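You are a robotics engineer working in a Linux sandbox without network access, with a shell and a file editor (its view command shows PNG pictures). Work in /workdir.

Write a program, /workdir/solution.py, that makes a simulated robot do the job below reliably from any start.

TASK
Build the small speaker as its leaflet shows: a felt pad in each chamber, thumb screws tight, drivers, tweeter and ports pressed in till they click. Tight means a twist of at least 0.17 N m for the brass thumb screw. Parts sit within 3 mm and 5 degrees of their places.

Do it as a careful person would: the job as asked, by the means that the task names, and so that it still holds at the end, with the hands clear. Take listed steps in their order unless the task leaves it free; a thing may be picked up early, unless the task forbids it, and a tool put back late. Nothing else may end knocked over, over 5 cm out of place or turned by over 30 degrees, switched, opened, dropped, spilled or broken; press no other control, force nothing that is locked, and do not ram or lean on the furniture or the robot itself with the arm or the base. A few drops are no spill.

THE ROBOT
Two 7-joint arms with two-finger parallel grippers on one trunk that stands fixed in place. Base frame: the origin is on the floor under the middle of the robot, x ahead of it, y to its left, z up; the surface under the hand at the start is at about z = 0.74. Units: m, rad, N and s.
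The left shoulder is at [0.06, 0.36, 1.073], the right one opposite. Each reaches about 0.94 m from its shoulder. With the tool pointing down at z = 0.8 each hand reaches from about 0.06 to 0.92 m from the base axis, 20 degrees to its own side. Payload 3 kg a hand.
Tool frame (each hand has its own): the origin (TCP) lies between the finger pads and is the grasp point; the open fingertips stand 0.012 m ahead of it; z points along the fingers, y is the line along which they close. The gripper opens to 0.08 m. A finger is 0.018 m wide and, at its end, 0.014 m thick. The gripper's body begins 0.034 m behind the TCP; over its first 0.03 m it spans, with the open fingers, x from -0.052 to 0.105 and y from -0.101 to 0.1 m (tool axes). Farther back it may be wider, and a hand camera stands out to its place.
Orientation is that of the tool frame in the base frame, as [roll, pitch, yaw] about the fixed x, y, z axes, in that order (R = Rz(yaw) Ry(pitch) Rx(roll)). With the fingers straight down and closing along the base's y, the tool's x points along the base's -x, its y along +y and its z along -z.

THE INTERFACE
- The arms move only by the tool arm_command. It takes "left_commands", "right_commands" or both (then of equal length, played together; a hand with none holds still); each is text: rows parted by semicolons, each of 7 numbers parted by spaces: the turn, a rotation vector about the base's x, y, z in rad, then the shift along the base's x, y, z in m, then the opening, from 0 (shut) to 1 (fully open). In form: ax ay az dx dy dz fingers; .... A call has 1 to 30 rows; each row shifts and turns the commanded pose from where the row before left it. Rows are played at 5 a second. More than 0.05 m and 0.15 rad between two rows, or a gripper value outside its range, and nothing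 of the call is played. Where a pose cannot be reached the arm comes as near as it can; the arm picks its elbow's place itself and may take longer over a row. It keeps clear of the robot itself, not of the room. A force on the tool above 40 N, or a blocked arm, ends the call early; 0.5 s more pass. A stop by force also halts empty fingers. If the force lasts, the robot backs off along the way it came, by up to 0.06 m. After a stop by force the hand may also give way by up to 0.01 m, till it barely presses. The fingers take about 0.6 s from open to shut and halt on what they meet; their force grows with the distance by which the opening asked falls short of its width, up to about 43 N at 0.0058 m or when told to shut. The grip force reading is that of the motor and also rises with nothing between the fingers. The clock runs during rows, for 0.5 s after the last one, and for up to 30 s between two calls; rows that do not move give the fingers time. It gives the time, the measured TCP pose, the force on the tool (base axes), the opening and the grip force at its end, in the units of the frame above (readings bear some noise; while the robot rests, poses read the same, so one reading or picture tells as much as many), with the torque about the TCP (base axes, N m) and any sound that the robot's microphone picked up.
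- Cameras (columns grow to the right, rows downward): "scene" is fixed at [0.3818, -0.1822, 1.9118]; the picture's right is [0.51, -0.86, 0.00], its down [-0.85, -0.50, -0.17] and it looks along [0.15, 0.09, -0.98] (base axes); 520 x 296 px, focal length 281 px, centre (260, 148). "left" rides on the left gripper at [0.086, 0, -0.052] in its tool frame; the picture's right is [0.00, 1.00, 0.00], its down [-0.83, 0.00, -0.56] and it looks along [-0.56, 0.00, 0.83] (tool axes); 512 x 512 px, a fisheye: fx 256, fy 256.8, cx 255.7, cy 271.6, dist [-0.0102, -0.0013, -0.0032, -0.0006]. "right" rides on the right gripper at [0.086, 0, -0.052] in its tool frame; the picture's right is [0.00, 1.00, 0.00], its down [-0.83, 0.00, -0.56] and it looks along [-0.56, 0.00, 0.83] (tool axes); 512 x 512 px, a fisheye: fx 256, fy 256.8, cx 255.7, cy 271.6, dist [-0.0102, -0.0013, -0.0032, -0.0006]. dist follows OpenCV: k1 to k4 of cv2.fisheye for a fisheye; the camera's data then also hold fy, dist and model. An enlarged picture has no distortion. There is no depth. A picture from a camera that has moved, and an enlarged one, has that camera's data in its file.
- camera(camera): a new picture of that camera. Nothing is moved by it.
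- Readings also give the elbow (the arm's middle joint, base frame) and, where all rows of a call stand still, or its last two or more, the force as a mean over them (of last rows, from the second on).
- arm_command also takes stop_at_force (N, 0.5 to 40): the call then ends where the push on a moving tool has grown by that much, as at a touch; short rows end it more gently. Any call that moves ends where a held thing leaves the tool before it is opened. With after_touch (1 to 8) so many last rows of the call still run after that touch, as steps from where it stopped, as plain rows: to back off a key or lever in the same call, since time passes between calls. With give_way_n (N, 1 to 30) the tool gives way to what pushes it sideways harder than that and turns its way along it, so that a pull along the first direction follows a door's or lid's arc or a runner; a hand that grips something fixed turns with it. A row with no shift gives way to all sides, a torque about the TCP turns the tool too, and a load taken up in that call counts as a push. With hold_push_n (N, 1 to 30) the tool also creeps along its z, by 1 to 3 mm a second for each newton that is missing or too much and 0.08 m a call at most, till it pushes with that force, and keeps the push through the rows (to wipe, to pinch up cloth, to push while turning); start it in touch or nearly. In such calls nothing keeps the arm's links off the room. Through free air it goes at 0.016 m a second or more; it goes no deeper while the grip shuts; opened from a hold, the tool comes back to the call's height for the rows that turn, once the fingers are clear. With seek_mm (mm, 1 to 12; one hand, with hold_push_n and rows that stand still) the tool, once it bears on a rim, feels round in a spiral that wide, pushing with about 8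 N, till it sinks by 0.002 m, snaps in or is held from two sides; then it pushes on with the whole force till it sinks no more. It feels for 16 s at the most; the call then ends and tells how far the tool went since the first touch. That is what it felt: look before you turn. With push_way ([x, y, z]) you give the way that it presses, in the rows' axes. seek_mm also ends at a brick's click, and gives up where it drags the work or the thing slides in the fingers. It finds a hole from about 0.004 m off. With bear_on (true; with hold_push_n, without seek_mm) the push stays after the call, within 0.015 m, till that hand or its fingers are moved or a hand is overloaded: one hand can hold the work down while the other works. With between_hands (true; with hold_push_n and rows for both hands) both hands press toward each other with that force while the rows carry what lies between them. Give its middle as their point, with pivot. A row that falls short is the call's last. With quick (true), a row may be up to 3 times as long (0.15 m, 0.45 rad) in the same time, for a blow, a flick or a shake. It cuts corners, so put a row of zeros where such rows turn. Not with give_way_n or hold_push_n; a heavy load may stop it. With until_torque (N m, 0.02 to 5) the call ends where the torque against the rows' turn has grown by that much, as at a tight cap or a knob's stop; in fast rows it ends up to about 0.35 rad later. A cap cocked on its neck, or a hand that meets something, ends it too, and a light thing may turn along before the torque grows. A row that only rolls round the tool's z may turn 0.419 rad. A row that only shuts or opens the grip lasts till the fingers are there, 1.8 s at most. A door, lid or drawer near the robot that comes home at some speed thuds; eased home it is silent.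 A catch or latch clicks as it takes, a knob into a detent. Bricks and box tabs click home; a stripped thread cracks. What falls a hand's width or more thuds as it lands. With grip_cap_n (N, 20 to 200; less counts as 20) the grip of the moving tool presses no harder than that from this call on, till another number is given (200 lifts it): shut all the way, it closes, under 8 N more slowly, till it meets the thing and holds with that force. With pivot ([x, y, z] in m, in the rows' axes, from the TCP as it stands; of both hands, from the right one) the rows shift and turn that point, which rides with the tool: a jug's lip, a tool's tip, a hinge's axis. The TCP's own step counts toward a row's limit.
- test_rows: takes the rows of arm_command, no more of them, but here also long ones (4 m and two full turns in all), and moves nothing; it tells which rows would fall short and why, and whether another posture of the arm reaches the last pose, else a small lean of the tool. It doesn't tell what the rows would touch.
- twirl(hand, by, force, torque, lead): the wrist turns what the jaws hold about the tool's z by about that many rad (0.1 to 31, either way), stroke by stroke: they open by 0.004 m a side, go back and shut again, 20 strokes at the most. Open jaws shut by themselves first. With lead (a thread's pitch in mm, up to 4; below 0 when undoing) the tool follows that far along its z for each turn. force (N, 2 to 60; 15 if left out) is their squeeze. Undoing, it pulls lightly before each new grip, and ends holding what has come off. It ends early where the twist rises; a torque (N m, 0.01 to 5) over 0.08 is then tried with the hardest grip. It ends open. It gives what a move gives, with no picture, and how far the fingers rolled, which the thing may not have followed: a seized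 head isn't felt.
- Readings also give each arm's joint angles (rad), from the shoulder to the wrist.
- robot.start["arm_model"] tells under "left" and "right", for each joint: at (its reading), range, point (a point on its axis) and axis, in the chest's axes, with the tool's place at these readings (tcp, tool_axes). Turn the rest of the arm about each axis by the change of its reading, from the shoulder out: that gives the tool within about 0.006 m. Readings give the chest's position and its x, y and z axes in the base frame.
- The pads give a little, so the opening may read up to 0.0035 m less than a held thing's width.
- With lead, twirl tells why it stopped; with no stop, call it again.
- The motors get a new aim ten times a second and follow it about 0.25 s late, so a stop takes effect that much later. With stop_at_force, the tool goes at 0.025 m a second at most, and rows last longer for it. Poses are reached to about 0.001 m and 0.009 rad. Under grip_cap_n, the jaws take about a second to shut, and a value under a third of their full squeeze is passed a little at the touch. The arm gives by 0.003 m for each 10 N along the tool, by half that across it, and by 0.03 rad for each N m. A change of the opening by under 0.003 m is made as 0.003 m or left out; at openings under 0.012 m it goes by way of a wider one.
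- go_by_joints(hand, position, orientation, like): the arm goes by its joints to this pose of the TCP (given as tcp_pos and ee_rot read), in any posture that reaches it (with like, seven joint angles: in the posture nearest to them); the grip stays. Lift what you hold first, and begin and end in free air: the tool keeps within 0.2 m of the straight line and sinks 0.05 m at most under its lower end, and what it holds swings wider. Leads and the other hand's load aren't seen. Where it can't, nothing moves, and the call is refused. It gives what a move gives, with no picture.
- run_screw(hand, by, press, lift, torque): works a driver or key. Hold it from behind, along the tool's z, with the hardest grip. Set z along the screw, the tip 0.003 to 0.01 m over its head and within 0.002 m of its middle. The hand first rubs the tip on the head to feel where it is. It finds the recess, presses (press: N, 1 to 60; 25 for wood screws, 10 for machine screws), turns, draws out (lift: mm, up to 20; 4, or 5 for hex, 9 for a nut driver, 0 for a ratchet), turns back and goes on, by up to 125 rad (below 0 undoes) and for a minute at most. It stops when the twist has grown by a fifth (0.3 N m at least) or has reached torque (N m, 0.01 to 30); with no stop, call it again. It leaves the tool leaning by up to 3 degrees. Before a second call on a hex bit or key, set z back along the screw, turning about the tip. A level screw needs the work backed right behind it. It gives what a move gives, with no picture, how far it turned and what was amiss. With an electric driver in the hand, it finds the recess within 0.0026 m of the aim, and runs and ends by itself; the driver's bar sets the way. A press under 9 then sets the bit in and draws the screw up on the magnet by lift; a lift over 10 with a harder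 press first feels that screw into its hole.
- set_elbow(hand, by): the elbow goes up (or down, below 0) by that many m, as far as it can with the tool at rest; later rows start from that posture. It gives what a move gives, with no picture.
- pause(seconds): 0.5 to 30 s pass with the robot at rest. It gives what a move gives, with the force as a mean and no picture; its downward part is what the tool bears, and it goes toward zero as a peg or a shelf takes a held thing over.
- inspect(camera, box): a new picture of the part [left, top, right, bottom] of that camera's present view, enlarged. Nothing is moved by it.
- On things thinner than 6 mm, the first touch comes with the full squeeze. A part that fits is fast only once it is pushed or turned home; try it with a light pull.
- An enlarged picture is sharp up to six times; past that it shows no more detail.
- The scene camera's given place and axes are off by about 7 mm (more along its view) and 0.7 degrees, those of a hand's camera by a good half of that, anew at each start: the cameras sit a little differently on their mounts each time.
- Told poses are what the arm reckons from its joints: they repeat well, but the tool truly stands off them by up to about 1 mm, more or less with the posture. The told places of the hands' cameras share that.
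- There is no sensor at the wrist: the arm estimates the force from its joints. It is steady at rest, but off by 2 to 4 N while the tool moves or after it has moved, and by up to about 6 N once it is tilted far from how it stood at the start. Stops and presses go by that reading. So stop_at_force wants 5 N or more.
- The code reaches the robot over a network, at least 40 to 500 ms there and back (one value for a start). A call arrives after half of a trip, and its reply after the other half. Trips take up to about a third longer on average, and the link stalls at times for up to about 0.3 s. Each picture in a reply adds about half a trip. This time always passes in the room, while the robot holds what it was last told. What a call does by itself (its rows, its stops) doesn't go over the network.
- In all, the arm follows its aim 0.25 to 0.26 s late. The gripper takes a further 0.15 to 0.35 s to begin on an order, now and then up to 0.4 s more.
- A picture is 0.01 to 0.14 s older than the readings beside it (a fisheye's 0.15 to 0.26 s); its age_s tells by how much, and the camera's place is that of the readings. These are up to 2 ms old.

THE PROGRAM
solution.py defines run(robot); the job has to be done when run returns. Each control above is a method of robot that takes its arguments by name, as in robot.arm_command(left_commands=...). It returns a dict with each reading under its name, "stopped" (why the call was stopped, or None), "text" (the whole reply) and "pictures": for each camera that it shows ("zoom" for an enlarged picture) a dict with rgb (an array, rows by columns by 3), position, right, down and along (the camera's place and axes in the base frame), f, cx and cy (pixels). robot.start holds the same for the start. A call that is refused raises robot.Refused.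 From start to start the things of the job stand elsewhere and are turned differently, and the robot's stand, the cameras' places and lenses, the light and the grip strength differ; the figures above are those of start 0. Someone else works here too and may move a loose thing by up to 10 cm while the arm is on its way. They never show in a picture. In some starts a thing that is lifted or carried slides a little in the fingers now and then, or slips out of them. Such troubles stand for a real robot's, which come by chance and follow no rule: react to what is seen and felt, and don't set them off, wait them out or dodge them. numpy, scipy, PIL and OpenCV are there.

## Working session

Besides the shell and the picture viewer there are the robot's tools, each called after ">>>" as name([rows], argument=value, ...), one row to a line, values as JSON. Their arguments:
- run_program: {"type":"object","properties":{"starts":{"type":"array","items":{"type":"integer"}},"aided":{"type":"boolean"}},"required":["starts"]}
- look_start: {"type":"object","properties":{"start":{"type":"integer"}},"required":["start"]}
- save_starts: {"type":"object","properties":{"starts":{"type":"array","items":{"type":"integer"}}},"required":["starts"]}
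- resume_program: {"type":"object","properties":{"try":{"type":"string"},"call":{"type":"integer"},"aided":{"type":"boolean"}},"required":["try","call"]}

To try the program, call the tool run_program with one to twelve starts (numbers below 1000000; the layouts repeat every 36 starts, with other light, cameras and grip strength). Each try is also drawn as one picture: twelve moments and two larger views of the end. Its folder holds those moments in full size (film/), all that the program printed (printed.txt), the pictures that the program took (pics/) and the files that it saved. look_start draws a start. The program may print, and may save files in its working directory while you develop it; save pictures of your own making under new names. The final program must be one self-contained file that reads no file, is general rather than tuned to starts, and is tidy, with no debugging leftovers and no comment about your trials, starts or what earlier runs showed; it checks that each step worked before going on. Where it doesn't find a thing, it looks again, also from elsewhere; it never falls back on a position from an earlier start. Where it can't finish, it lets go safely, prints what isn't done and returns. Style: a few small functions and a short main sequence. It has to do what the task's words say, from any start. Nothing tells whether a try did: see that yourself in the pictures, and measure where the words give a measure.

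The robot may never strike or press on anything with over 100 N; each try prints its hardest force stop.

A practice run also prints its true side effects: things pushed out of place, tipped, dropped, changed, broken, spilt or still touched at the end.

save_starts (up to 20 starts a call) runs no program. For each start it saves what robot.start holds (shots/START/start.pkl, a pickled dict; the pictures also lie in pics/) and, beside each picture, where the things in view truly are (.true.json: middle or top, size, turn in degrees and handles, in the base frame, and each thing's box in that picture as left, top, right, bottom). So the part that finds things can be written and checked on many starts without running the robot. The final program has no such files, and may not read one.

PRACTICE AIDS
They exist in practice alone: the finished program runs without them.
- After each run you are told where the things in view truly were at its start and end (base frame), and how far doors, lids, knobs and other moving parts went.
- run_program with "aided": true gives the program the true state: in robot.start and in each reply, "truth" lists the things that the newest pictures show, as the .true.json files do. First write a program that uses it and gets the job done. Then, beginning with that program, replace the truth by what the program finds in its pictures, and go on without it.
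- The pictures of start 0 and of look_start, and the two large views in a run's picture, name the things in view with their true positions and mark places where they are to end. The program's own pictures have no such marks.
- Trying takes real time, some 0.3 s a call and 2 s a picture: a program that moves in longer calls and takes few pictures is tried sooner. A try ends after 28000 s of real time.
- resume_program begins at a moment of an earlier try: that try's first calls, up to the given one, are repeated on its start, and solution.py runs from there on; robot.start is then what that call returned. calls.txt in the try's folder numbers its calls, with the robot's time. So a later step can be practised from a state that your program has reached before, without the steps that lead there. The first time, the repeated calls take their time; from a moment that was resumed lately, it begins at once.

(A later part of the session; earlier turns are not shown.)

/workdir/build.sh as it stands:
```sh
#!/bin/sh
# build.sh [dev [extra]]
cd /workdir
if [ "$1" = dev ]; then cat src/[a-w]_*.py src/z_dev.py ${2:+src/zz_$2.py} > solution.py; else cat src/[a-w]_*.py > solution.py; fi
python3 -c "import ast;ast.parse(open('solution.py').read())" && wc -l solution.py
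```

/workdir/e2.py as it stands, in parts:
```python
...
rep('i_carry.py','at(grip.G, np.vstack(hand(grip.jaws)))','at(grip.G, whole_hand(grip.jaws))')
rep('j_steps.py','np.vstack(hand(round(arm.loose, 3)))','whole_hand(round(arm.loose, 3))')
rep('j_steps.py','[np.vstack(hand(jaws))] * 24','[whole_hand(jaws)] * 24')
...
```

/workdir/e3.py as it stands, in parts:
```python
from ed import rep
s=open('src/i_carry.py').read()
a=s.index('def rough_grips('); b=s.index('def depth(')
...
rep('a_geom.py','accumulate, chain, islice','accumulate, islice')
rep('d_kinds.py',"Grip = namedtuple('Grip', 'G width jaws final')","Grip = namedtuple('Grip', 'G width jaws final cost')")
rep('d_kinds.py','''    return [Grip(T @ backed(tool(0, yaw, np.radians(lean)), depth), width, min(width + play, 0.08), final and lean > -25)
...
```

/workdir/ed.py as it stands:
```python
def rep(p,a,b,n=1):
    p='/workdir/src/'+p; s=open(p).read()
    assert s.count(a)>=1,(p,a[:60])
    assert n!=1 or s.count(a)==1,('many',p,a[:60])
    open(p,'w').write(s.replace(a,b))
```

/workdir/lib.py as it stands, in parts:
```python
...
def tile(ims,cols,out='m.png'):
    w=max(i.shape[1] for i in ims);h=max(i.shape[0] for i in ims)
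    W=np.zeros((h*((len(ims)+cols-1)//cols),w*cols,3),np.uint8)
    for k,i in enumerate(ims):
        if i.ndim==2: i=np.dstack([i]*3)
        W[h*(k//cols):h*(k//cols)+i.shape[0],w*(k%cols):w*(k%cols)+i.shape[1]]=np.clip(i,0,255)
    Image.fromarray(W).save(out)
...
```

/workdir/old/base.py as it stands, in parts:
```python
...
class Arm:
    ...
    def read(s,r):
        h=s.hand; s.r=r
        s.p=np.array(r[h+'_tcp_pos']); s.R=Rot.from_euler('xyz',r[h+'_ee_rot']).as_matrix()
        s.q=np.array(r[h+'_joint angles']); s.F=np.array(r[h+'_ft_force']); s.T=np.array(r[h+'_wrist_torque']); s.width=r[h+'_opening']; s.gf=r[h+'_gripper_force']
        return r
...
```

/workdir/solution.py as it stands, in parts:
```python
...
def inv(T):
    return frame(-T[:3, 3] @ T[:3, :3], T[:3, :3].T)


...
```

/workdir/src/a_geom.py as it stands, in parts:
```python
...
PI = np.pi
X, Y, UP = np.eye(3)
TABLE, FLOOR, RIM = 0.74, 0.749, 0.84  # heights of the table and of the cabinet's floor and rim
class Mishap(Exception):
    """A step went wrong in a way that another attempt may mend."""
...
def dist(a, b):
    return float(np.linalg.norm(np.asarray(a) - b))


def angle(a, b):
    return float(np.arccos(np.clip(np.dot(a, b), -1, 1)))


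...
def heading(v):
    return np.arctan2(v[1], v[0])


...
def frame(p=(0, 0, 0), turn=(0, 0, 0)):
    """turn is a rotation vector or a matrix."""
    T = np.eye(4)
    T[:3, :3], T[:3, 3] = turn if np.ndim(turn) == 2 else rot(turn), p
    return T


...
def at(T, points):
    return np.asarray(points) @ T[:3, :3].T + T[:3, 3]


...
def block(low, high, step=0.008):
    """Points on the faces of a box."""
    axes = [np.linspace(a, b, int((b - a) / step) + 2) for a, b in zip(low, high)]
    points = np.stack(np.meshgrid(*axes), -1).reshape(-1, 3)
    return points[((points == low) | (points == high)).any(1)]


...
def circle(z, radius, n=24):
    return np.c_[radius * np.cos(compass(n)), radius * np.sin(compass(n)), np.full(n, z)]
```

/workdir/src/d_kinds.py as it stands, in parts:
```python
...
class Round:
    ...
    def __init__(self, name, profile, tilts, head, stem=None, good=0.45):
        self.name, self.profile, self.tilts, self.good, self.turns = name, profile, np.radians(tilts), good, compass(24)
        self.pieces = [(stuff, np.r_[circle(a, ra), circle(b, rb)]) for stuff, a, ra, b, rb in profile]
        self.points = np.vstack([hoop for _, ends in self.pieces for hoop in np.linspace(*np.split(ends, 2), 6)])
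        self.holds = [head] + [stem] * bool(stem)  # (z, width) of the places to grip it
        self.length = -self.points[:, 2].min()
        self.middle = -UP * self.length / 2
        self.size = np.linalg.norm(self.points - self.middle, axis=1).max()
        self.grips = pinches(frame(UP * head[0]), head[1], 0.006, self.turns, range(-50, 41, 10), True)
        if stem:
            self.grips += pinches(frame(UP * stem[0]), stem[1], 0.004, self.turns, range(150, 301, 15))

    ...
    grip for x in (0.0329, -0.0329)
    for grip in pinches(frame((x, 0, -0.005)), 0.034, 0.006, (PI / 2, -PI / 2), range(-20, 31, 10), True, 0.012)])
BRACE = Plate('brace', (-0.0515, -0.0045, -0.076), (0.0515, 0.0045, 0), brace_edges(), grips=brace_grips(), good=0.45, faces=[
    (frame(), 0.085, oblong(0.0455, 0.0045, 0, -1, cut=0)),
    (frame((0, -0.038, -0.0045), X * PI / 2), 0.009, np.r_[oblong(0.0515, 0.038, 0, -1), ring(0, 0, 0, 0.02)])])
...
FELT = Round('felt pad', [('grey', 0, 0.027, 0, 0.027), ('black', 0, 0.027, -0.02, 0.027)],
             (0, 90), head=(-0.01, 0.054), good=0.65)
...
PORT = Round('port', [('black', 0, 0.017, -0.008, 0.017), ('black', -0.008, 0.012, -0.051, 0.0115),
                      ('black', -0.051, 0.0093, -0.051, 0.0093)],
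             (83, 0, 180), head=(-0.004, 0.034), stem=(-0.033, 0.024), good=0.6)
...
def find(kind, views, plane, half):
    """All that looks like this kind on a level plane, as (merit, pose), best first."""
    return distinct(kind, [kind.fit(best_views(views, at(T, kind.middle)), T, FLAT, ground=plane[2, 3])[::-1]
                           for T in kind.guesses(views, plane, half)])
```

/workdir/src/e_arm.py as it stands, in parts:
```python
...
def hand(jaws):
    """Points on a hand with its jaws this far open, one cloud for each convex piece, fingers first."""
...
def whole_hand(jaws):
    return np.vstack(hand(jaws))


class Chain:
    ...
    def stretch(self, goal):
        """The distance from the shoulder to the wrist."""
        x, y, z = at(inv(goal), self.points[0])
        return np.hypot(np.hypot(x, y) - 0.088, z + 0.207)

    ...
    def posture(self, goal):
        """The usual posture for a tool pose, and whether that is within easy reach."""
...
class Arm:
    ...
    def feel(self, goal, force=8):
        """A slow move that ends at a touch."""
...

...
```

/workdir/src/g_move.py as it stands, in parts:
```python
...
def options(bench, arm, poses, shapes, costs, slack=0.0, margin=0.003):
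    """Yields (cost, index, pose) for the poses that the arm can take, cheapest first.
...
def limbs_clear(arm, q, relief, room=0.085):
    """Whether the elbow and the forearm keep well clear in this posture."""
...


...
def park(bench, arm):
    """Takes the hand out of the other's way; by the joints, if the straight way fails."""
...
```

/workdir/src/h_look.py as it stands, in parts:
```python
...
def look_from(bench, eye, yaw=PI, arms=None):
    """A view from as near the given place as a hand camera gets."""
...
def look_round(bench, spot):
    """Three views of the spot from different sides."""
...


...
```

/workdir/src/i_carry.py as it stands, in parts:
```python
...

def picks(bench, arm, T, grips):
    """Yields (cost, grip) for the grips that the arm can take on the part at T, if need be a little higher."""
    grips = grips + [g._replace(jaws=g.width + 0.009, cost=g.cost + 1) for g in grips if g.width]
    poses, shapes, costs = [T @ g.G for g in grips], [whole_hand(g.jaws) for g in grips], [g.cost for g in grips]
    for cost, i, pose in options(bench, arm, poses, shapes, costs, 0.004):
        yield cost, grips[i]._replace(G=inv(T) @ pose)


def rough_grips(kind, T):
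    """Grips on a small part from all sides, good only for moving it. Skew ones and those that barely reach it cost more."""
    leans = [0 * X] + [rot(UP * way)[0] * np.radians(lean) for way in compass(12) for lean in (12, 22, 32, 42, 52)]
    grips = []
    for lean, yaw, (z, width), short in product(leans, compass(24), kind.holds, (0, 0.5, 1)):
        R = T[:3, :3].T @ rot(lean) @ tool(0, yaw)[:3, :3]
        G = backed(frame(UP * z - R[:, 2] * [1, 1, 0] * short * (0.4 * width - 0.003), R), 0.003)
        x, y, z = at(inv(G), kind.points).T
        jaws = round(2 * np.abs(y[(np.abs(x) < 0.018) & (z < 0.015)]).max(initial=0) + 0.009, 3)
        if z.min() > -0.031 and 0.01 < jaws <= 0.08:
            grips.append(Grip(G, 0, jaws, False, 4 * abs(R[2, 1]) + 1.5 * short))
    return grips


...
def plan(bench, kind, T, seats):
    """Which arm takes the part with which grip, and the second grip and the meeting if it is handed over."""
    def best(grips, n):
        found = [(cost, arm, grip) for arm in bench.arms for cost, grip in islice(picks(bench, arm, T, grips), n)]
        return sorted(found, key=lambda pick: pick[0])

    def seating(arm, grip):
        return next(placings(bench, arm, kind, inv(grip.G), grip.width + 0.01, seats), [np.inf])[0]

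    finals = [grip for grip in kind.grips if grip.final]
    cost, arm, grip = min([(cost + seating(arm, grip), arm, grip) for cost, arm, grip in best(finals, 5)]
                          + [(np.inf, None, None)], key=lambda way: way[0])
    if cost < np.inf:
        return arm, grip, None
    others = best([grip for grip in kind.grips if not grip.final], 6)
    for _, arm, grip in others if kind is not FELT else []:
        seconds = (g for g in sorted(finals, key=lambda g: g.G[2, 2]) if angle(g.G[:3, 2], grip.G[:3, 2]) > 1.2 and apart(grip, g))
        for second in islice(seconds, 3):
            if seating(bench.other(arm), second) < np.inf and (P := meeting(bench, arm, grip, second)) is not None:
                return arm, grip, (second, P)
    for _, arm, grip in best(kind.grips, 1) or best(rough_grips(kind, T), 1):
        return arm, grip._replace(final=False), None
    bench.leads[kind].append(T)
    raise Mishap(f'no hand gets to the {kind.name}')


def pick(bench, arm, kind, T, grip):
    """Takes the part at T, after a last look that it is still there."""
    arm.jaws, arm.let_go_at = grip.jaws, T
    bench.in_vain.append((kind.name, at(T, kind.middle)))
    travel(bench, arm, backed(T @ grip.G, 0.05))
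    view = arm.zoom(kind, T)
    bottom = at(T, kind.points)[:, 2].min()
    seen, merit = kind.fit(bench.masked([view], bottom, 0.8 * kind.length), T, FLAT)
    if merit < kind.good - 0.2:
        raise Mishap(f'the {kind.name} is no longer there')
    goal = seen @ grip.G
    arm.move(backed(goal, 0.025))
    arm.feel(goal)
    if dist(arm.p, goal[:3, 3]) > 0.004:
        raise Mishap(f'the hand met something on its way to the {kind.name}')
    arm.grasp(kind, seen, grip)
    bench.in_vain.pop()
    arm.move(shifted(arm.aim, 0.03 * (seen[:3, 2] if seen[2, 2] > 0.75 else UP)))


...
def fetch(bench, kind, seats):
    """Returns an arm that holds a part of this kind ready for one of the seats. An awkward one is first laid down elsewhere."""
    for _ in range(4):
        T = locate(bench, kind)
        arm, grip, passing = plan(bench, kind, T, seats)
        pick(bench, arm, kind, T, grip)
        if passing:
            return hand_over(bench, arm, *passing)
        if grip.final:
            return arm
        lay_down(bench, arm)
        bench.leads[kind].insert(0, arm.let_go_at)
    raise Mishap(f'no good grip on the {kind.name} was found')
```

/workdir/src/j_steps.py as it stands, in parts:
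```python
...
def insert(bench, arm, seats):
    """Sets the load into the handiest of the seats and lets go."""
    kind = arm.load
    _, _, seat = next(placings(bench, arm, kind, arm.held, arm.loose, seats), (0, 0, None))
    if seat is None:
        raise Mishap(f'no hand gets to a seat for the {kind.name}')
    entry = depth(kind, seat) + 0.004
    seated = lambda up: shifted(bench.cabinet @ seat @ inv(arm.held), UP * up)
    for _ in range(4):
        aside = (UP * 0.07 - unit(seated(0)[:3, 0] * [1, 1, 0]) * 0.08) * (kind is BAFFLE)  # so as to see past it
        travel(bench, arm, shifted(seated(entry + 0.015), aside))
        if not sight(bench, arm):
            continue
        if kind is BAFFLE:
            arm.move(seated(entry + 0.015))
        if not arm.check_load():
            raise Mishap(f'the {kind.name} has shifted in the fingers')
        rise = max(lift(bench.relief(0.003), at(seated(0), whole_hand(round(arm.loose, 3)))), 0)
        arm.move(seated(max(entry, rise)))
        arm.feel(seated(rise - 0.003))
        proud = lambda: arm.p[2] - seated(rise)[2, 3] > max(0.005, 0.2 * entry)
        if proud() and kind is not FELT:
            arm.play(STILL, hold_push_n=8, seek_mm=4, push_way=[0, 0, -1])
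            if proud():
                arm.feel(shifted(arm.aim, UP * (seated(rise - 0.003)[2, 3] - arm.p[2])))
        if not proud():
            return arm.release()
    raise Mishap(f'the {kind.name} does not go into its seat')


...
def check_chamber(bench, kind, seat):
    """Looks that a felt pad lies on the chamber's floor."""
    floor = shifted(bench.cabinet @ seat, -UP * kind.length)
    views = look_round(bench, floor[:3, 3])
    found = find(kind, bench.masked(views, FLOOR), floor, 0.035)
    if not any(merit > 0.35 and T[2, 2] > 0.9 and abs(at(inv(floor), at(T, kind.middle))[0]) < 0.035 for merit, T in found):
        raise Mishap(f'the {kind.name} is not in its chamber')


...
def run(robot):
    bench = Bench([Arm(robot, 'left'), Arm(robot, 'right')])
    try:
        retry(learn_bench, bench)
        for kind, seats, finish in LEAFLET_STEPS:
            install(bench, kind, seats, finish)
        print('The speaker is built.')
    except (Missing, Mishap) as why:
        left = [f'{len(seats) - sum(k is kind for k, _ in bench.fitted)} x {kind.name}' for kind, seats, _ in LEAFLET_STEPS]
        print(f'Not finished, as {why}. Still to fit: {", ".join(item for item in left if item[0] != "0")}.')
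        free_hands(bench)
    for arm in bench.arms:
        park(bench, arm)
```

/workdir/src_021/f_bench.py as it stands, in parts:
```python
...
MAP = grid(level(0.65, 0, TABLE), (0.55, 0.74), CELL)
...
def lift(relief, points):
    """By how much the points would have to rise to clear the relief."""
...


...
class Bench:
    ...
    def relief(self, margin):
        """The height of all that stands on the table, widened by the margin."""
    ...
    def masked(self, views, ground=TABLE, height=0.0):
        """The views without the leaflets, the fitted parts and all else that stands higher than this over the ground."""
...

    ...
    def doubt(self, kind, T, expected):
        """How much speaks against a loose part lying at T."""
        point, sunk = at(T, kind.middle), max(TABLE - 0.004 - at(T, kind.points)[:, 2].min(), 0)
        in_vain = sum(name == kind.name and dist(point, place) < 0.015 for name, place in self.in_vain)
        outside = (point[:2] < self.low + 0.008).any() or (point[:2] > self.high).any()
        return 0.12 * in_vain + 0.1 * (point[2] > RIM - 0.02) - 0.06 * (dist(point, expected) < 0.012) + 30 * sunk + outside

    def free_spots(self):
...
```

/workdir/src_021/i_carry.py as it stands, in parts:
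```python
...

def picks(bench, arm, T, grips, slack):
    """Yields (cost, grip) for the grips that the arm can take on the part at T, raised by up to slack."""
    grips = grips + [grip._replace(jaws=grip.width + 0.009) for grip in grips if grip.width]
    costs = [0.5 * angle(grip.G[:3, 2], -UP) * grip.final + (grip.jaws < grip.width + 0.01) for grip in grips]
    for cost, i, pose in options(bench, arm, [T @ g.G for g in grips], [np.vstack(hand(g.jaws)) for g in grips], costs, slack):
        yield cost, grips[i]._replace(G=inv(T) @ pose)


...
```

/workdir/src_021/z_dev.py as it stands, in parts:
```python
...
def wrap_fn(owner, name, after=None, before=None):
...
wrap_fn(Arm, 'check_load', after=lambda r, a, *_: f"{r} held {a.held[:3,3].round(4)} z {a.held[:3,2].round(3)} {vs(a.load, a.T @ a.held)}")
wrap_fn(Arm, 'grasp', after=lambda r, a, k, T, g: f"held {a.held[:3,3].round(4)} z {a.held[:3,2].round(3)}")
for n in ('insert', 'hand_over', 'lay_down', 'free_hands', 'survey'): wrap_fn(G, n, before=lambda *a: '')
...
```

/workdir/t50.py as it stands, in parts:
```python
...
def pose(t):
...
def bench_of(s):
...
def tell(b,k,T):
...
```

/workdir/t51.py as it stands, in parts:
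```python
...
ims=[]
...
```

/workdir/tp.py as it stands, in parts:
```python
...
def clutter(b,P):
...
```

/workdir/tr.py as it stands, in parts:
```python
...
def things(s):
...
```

```bash
cd /workdir && cat > e4.py <<'EOF'
from ed import rep
rep('d_kinds.py',"(PI / 2, -PI / 2), range(-20, 31, 10), True, 0.012)","(PI / 2, -PI / 2), range(-20, 31, 5), True, 0.012)")
rep('i_carry.py',"options(bench, arm, poses, shapes, costs, 0.004):","options(bench, arm, poses, shapes, costs, 0.0055):")
rep('i_carry.py',"""    if merit < kind.good - 0.2:
        raise Mishap(f'the {kind.name} is no longer there')
""","""    if merit < kind.good - 0.2 or dist(at(seen, kind.middle), at(T, kind.middle)) > 0.012:
        raise Mishap(f'the {kind.name} is no longer there')
""")
rep('i_carry.py',"""        bench.leads[kind].insert(0, arm.let_go_at)
    raise""","""        bench.leads[kind].insert(0, arm.let_go_at)
        arm.let_go_at = None
    raise""")
rep('j_steps.py',"""        arm.feel(seated(rise - 0.003))
        proud = lambda: arm.p[2] - seated(rise)[2, 3] > max(0.005, 0.2 * entry)
""","""        end = rise + (0.004 if kind is FELT else -0.003)  # the jaws must open above the braces to let felt go
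        arm.feel(seated(end))
        proud = lambda: arm.p[2] - seated(rise)[2, 3] > max(0.005, 0.2 * entry)
""")
rep('j_steps.py',"UP * (seated(rise - 0.003)[2, 3] - arm.p[2])","UP * (seated(end)[2, 3] - arm.p[2])")
rep('j_steps.py',"""    views = look_round(bench, floor[:3, 3])
    found = find(kind, bench.masked(views, FLOOR), floor, 0.035)
""","""    _, view = look_from(bench, np.r_[floor[:2, 3], 0.98])
    found = find(kind, bench.masked([view], FLOOR), floor, 0.035)
""")
rep('j_steps.py',"""        park(bench, arm)""","""        with suppress(Mishap):
            park(bench, arm)""")
rep('f_bench.py',"""        return 0.12 * in_vain + 0.1 * (point[2] > RIM - 0.02) - 0.06 * (dist(point, expected) < 0.012) + 30 * sunk + outside
""","""        unlikely = point[2] > RIM - 0.02 or (kind is not FELT and point[1] > self.high[1] - 0.11)
        return 0.12 * in_vain + 0.1 * unlikely - 0.06 * (dist(point, expected) < 0.012) + 30 * sunk + outside
""")
EOF
python3 e4.py && ./build.sh dev && grep -h "best_found leaflet" runs/021_start*/log.txt | cut -c1-110 | head -30; grep -n "FELT, \[level" src/j_steps.py
```

```text
1633 solution.py
> best_found leaflet [(0.81, '[ 0.8884 -0.0098  0.7424] yaw 90.4 tilt 0'), (0.33, '[0.8897 0.1686 0.7397] yaw 
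> best_found leaflet [(0.78, '[0.8332 0.7241 0.741 ] yaw 90.3 tilt 0'), (0.34, '[0.8078 0.5106 0.7406] yaw 179
> best_found leaflet [(0.8, '[0.9373 0.0367 0.7436] yaw 89.8 tilt 0'), (0.35, '[0.8004 0.0174 0.7402] yaw 91.2
> best_found leaflet [(0.79, '[0.8847 0.7649 0.7419] yaw 90.0 tilt 0'), (0.46, '[0.9137 0.5557 0.7405] yaw 179
> best_found leaflet [(0.7, '[ 0.8369 -0.0103  0.7412] yaw 90.1 tilt 0'), (0.38, '[0.8407 0.1772 0.7409] yaw 8
> best_found leaflet [(0.78, '[0.7843 0.719  0.7431] yaw 90.2 tilt 0'), (0.32, '[0.7577 0.5104 0.7413] yaw 179
> best_found leaflet [(0.87, '[0.8311 0.0299 0.7417] yaw 91.4 tilt 0')]
> best_found leaflet [(0.74, '[0.7853 0.7693 0.7415] yaw 90.0 tilt 0'), (0.33, '[0.7664 0.56   0.7408] yaw 179
> best_found leaflet [(0.82, '[0.836  0.0399 0.7414] yaw 90.1 tilt 0')]
> best_found leaflet [(0.84, '[0.78   0.7692 0.7406] yaw 90.3 tilt 0'), (0.33, '[0.7604 0.5596 0.7402] yaw 179
> best_found leaflet [(0.8, '[0.836  0.0417 0.7411] yaw 89.8 tilt 0'), (0.43, '[0.8375 0.1554 0.7394] yaw 89.6
> best_found leaflet [(0.77, '[0.7818 0.7705 0.7417] yaw 90.0 tilt 0'), (0.35, '[0.7615 0.5606 0.7408] yaw -18
> best_found leaflet [(0.78, '[0.8389 0.041  0.7418] yaw 90.3 tilt 0'), (0.4, '[ 0.8395 -0.1158  0.7398] yaw 9
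> best_found leaflet [(0.75, '[0.7824 0.7746 0.7418] yaw 90.3 tilt 0'), (0.33, '[0.765  0.562  0.7405] yaw 179
> best_found leaflet [(0.8, '[0.8868 0.0416 0.7421] yaw 89.3 tilt 0'), (0.42, '[0.8901 0.1746 0.7399] yaw 89.3
> best_found leaflet [(0.75, '[0.8307 0.7698 0.7431] yaw 90.1 tilt 0'), (0.36, '[0.8142 0.5596 0.741 ] yaw -17
97:    (FELT, [level(x, 0, -0.071) for x in (0.085, 0, -0.085)], check_chamber),
```

```bash
cd /workdir && time python3 t50.py 1 10 12 && python3 t51.py 10,felt,0.859 12,port,0.888 0,felt,0.871
```

```text
1 pad r0.793 yaw-62: l final lean10 w0.682 | pad r0.811 yaw-42: l final lean10 w0.711 | baffle r0.848 yaw-88: l final lean15 w0.708 | tube r0.819 yaw-70: r relay lean36 w0.670
10 pad r0.859 yaw-53: NONE | screw r0.799 yaw-126: r pass lean0 w0.713 | screw r0.528 yaw2: r rough lean0 w0.464 jaws0.032 mid[11, 0, 3] 3s
12 tweeter r0.796 yaw155: r final lean10 w0.683 | tube r0.888 yaw105: NONE
10,felt,0.859 [0.908, 0.222, 0.75] -53.0
12,port,0.888 [0.938, -0.225, 0.755] 105.0
0,felt,0.871 [0.931, 0.337, 0.75] 17.0
real	0m18.874s
user	0m18.909s
sys	0m0.124s
```

View /workdir/m.png

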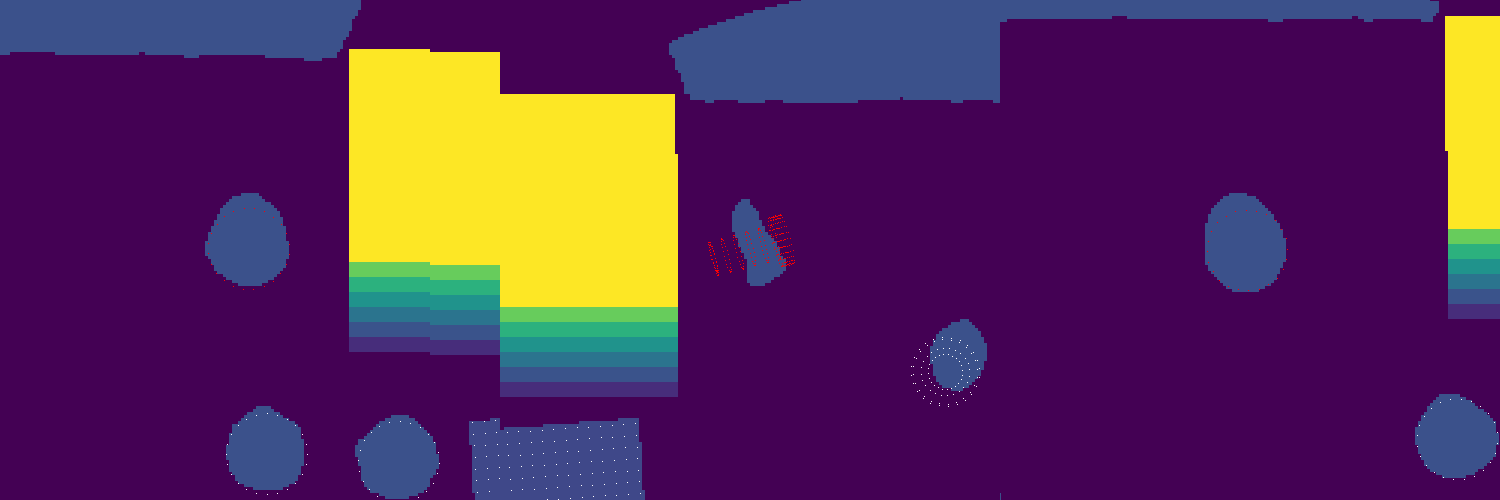

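```bash
cd /workdir && ls runs/021_start13/ runs/021_start13/film | tr '\n' ' '; python3 -c "
from PIL import Image
import glob
fs=sorted(glob.glob('runs/021_start13/film/*'))
print(Image.open(fs[0]).size)
"
```

```text
runs/021_start13/: calls.txt film film.png log.txt pics printed.txt solution.py state_132.pkl state_165.pkl state_188.pkl state_221.pkl state_247.pkl state_274.pkl state_315.pkl state_33.pkl state_342.pkl state_413.pkl state_427.pkl state_469.pkl state_504.pkl state_568.pkl state_59.pkl state_619.pkl state_644.pkl state_670.pkl state_697.pkl state_745.pkl state_766.pkl state_790.pkl state_827.pkl state_85.pkl state_893.pkl state_922.pkl state_986.pkl truths.pkl  runs/021_start13/film: 00_0s.png 01_62s.png 02_159s.png 03_230s.png 04_387s.png 05_606s.png 06_1002s.png 07_1390s.png 08_1717s.png 09_2055s.png 10_2558s.png 11_3120s.png (640, 400)
```

```bash
cd /workdir && python3 -c "
from lib import *
fs=['runs/021_start13/film/'+f for f in ('00_0s.png','03_230s.png','05_606s.png','06_1002s.png','07_1390s.png','09_2055s.png')]
tile([np.array(Image.open(f).convert('RGB')) for f in fs],3)
"
```

```text
(no output)
```

View /workdir/m.png

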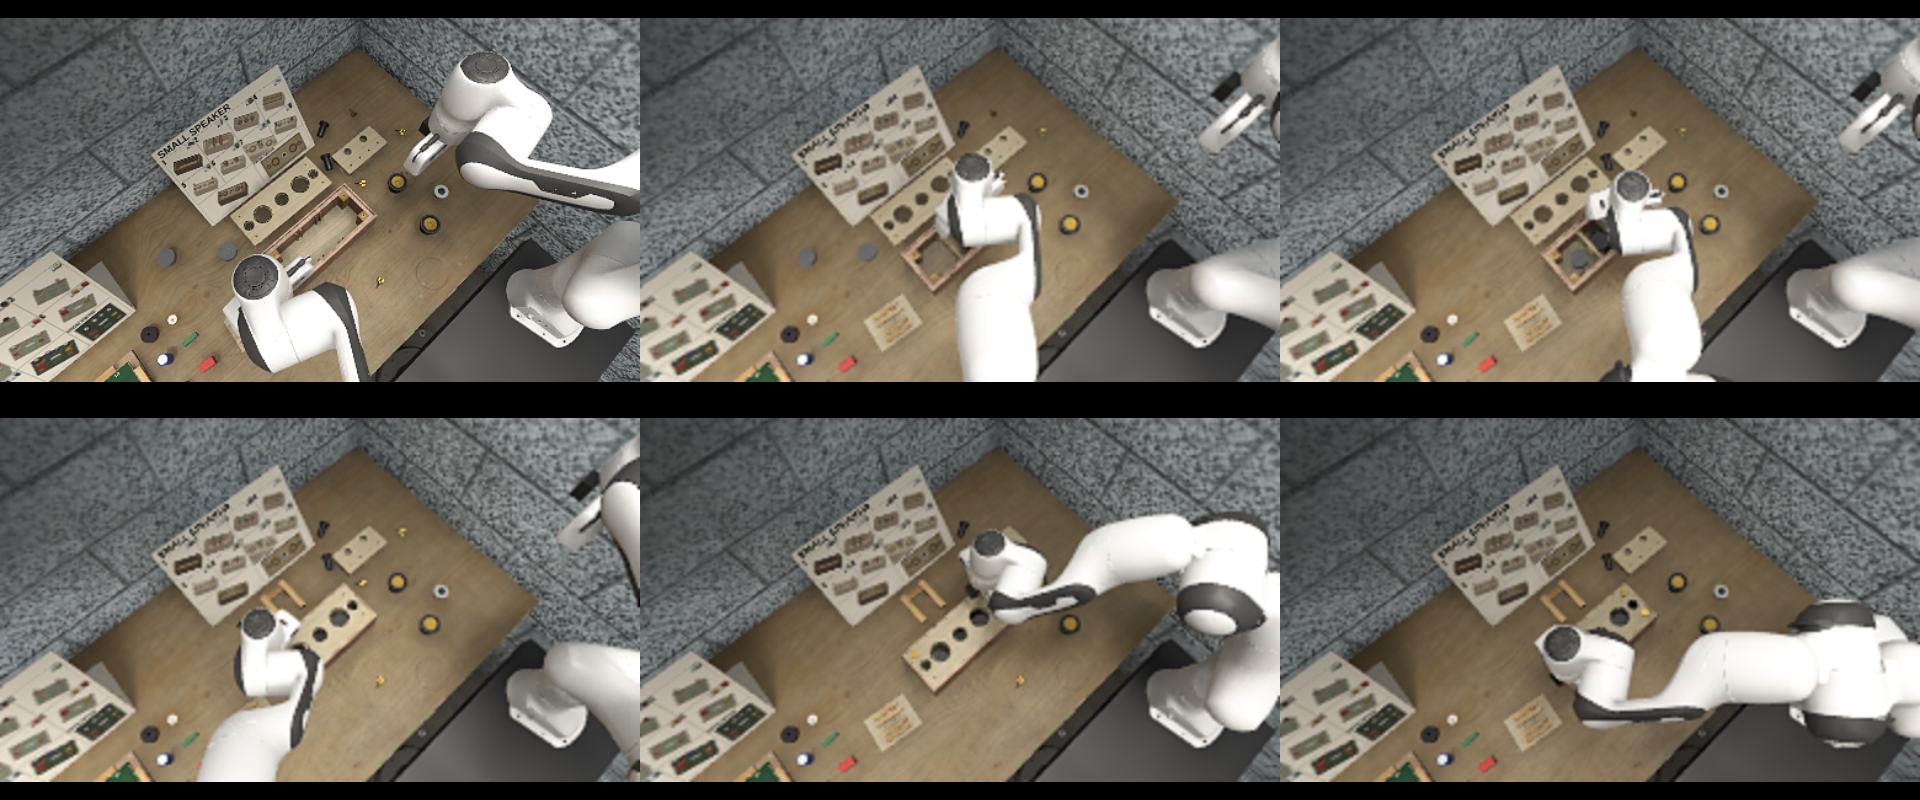

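```bash
cd /workdir && cat > t53.py <<'EOF'
import t50,lib,sys
from t50 import *
b=bench_of(10); t=[t for t in things(10) if t['name']=='felt pad' and t['centre'][0]>0.9][0]; T=pose(t)
orig=lib.hand
def variant(name,extra):
    @lru_cache(None)
    def h(j): return orig(j)[:-1]+extra
    lib.hand=h; lib.whole_hand.cache_clear()
    print(name,tell(b,FELT,T),flush=True)
cyl=lambda r:np.vstack([circle(z,r,48) for z in np.linspace(-0.1,-0.25,8)])
variant('r85',[cyl(.085)])
variant('r50+box',[cyl(.05),block((-.035,-.09,-.16),(.035,.09,-.1),0.012)])
variant('r50',[cyl(.05)])
variant('none',[])
print(np.array([x for x in b.tall[0]]).round(3)[:2], np.vstack(b.tall[:44])[:,1].max(), np.vstack(b.tall[:44])[:,0].min())
EOF
python3 t53.py
```

```text
r85 NONE
r50+box NONE
r50 NONE
none NONE
[[ 0.847 -0.27   0.74 ]
 [ 0.847 -0.27   0.76 ]] 0.8814137313414918 0.7847561924679877
```

```bash
cd /workdir && cat > t54.py <<'EOF'
import t50,lib,sys
from t50 import *
b=bench_of(10); t=[t for t in things(10) if t['name']=='felt pad' and t['centre'][0]>0.9][0]; T=pose(t); k=FELT
b.clutter[np.linalg.norm(MAP[...,:2]-at(T,k.middle)[:2],axis=2)<min(k.size,.04)+0.018]=False; b.leads[BRACE]=[]
own=np.vstack([x for x in b.tall if x[:,1].max()<0.4]); print(own.min(0),own.max(0))
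arm=b.arms[0]; R=b.relief(0.003); res=[]
for g in rough_grips(k,T):
    P=T@g.G; w=arm.chain.stretch(P)
    if w<0.725:
        ls=[lift(R,at(P,h)) for h in hand(g.jaws)]
        res.append((max(ls),w,np.degrees(angle(P[:3,2],-UP)),np.degrees(heading(-P[:3,2])),np.degrees(heading(P[:3,0])),g.jaws,int(np.argmax(ls)),P))
res.sort(key=lambda r:r[0])
for r in res[:14]: print(np.round(r[:7],3),(r[7][:3,3]-t['centre']).round(3),arm.chain.posture(r[7])[1],limbs_clear(arm,arm.chain.posture(r[7])[0],R))
EOF
python3 t54.py
```

```text
[ 0.8365 -0.271   0.74  ] [1.0394 0.1544 1.02  ]
[  0.003   0.689  42.    150.    -30.      0.063   0.   ] [-0.007  0.004  0.002] False True
[  0.006   0.683  42.    150.    -30.      0.063   7.   ] [-0.013  0.007  0.002] False True
[  0.006   0.718  22.    150.    133.881   0.066   1.   ] [-0.004  0.002  0.003] False True
[  0.006   0.715  22.    150.    133.881   0.068   1.   ] [-0.007  0.004  0.003] True True
[  0.008   0.7    32.    150.    -30.      0.063   6.   ] [-0.006  0.003  0.003] False True
[  0.008   0.695  32.    150.    -30.      0.063   6.   ] [-0.01   0.006  0.003] False True
[  0.009   0.723  32.    120.    -42.466   0.069   1.   ] [-0.006  0.01   0.003] False True
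[  0.009   0.694  42.    150.    -30.      0.063   6.   ] [-0.002  0.001  0.002] False True
[  0.01    0.723  32.    120.    -60.      0.063   6.   ] [-0.006  0.01   0.003] False True
[  0.011   0.72   42.    120.    -40.173   0.066   1.   ] [-0.001  0.002  0.002] False False
[  0.011   0.717  42.    120.    -40.173   0.068   1.   ] [-0.004  0.007  0.002] False True
[  0.011   0.683  42.    150.    -10.173   0.07    1.   ] [-0.013  0.007  0.002] False True
[  0.011   0.714  42.    120.    -40.173   0.07    1.   ] [-0.007  0.013  0.002] False True
[  0.014   0.7    32.    150.    150.      0.063  10.   ] [-0.006  0.003  0.003] True True
```

```bash
cd /workdir && python3 - <<'EOF'
from ed import rep
rep('i_carry.py',"def picks(bench, arm, T, grips):","def picks(bench, arm, T, grips, slack):")
rep('i_carry.py',"options(bench, arm, poses, shapes, costs, 0.0055):","options(bench, arm, poses, shapes, costs, slack):")
rep('i_carry.py',"""    def best(grips, n):
        found = [(cost, arm, grip) for arm in bench.arms for cost, grip in islice(picks(bench, arm, T, grips), n)]""","""    def best(grips, n, slack=0.005):
        found = [(cost, arm, grip) for arm in bench.arms for cost, grip in islice(picks(bench, arm, T, grips, slack), n)]""")
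rep('i_carry.py',"best(rough_grips(kind, T), 1):","best(rough_grips(kind, T), 1, 0.01):")
rep('i_carry.py',"for lean in (12, 22, 32, 42, 52)]","for lean in (12, 20, 27, 34, 42, 52)]")
EOF
cat > t55.py <<'EOF'
from t50 import *
b=bench_of(10); print(tell(b,FELT,frame((0.908,0.222,0.76))))
b=bench_of(12)
for yaw in (15,195,105,60,150): print(yaw,tell(b,PORT,pose(dict(name='port tube',centre=[0.938,-0.225,0.755],yaw=yaw,tilt=83))),flush=True)
b=bench_of(0)
for p in ((0.931,0.337),(0.95,0.32),(0.96,0.31),(0.97,0.30)): b.clutter[np.linalg.norm(MAP[...,:2]-(0.931,0.337),axis=2)<0.06]=False; print(p,tell(b,FELT,frame((*p,0.76))),flush=True)
EOF
python3 t55.py; python3 t50.py 1
```

```text
l rough lean27 w0.710 jaws0.065 mid[4, -1, 11] 1s
15 r rough lean34 w0.706 jaws0.046 mid[2, -9, 27] 1s
195 NONE
105 NONE
60 r rough lean34 w0.712 jaws0.047 mid[-11, -4, 27] 1s
150 NONE
(0.931, 0.337) l final lean30 w0.712
(0.95, 0.32) l rough lean42 w0.714 jaws0.063 mid[2, 0, 10] 1s
(0.96, 0.31) NONE
(0.97, 0.3) NONE
1 pad r0.793 yaw-62: l final lean10 w0.682 | pad r0.811 yaw-42: l final lean10 w0.711 | baffle r0.848 yaw-88: l final lean15 w0.708 | tube r0.819 yaw-70: r relay lean36 w0.670
```

```bash
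cd /workdir && python3 - <<'EOF'
from ed import rep
rep('d_kinds.py',"""        self.holds = [head] + [stem] * bool(stem)  # (z, width) of the places to grip it
        self.length = -self.points[:, 2].min()
""","""        self.length = -self.points[:, 2].min()
        self.holds = [head, stem, (0.005 - self.length, stem[1])] if stem else [head]  # (z, width) of the places to grip it
""")
rep('z_dev.py',"wrap_fn(Arm, 'grasp'","wrap_fn(G, 'slide', after=lambda r, v, o, T, a: f\"merit {r[1]:.2f} moved {np.round((inv(a) @ r[0] - inv(a) @ T)[:3,3] * 1000, 1)} turned {np.degrees(angle(r[0][:3,2], T[:3,2])):.0f}\")\nwrap_fn(G, 'change_posture', before=lambda b, a, g: f'{a.side} {a.q}')\nwrap_fn(Arm, 'grasp'")
EOF
python3 t55.py; python3 -m pyflakes --version 2>/dev/null; ./build.sh dev; python3 -c "
import ast,builtins,symtable
src=open('solution.py').read()
top=symtable.symtable(src,'s','exec'); names={s.get_name() for s in top.get_symbols() if s.is_assigned() or s.is_imported() or s.is_namespace()}|set(dir(builtins))|{'SPY','FIRST'}
def walk(t):
    for s in t.get_symbols():
        if s.is_global() and s.is_referenced() and s.get_name() not in names: print('undefined',s.get_name(),t.get_name())
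    for c in t.get_children(): walk(c)
walk(top)"
```

```text
l rough lean27 w0.710 jaws0.065 mid[4, -1, 11] 1s
15 r rough lean34 w0.706 jaws0.046 mid[2, -9, 27] 2s
195 NONE
105 NONE
60 r rough lean34 w0.712 jaws0.047 mid[-11, -4, 27] 2s
150 NONE
(0.931, 0.337) l final lean30 w0.712
(0.95, 0.32) l rough lean42 w0.714 jaws0.063 mid[2, 0, 10] 1s
(0.96, 0.31) NONE
(0.97, 0.3) NONE
1635 solution.py
```

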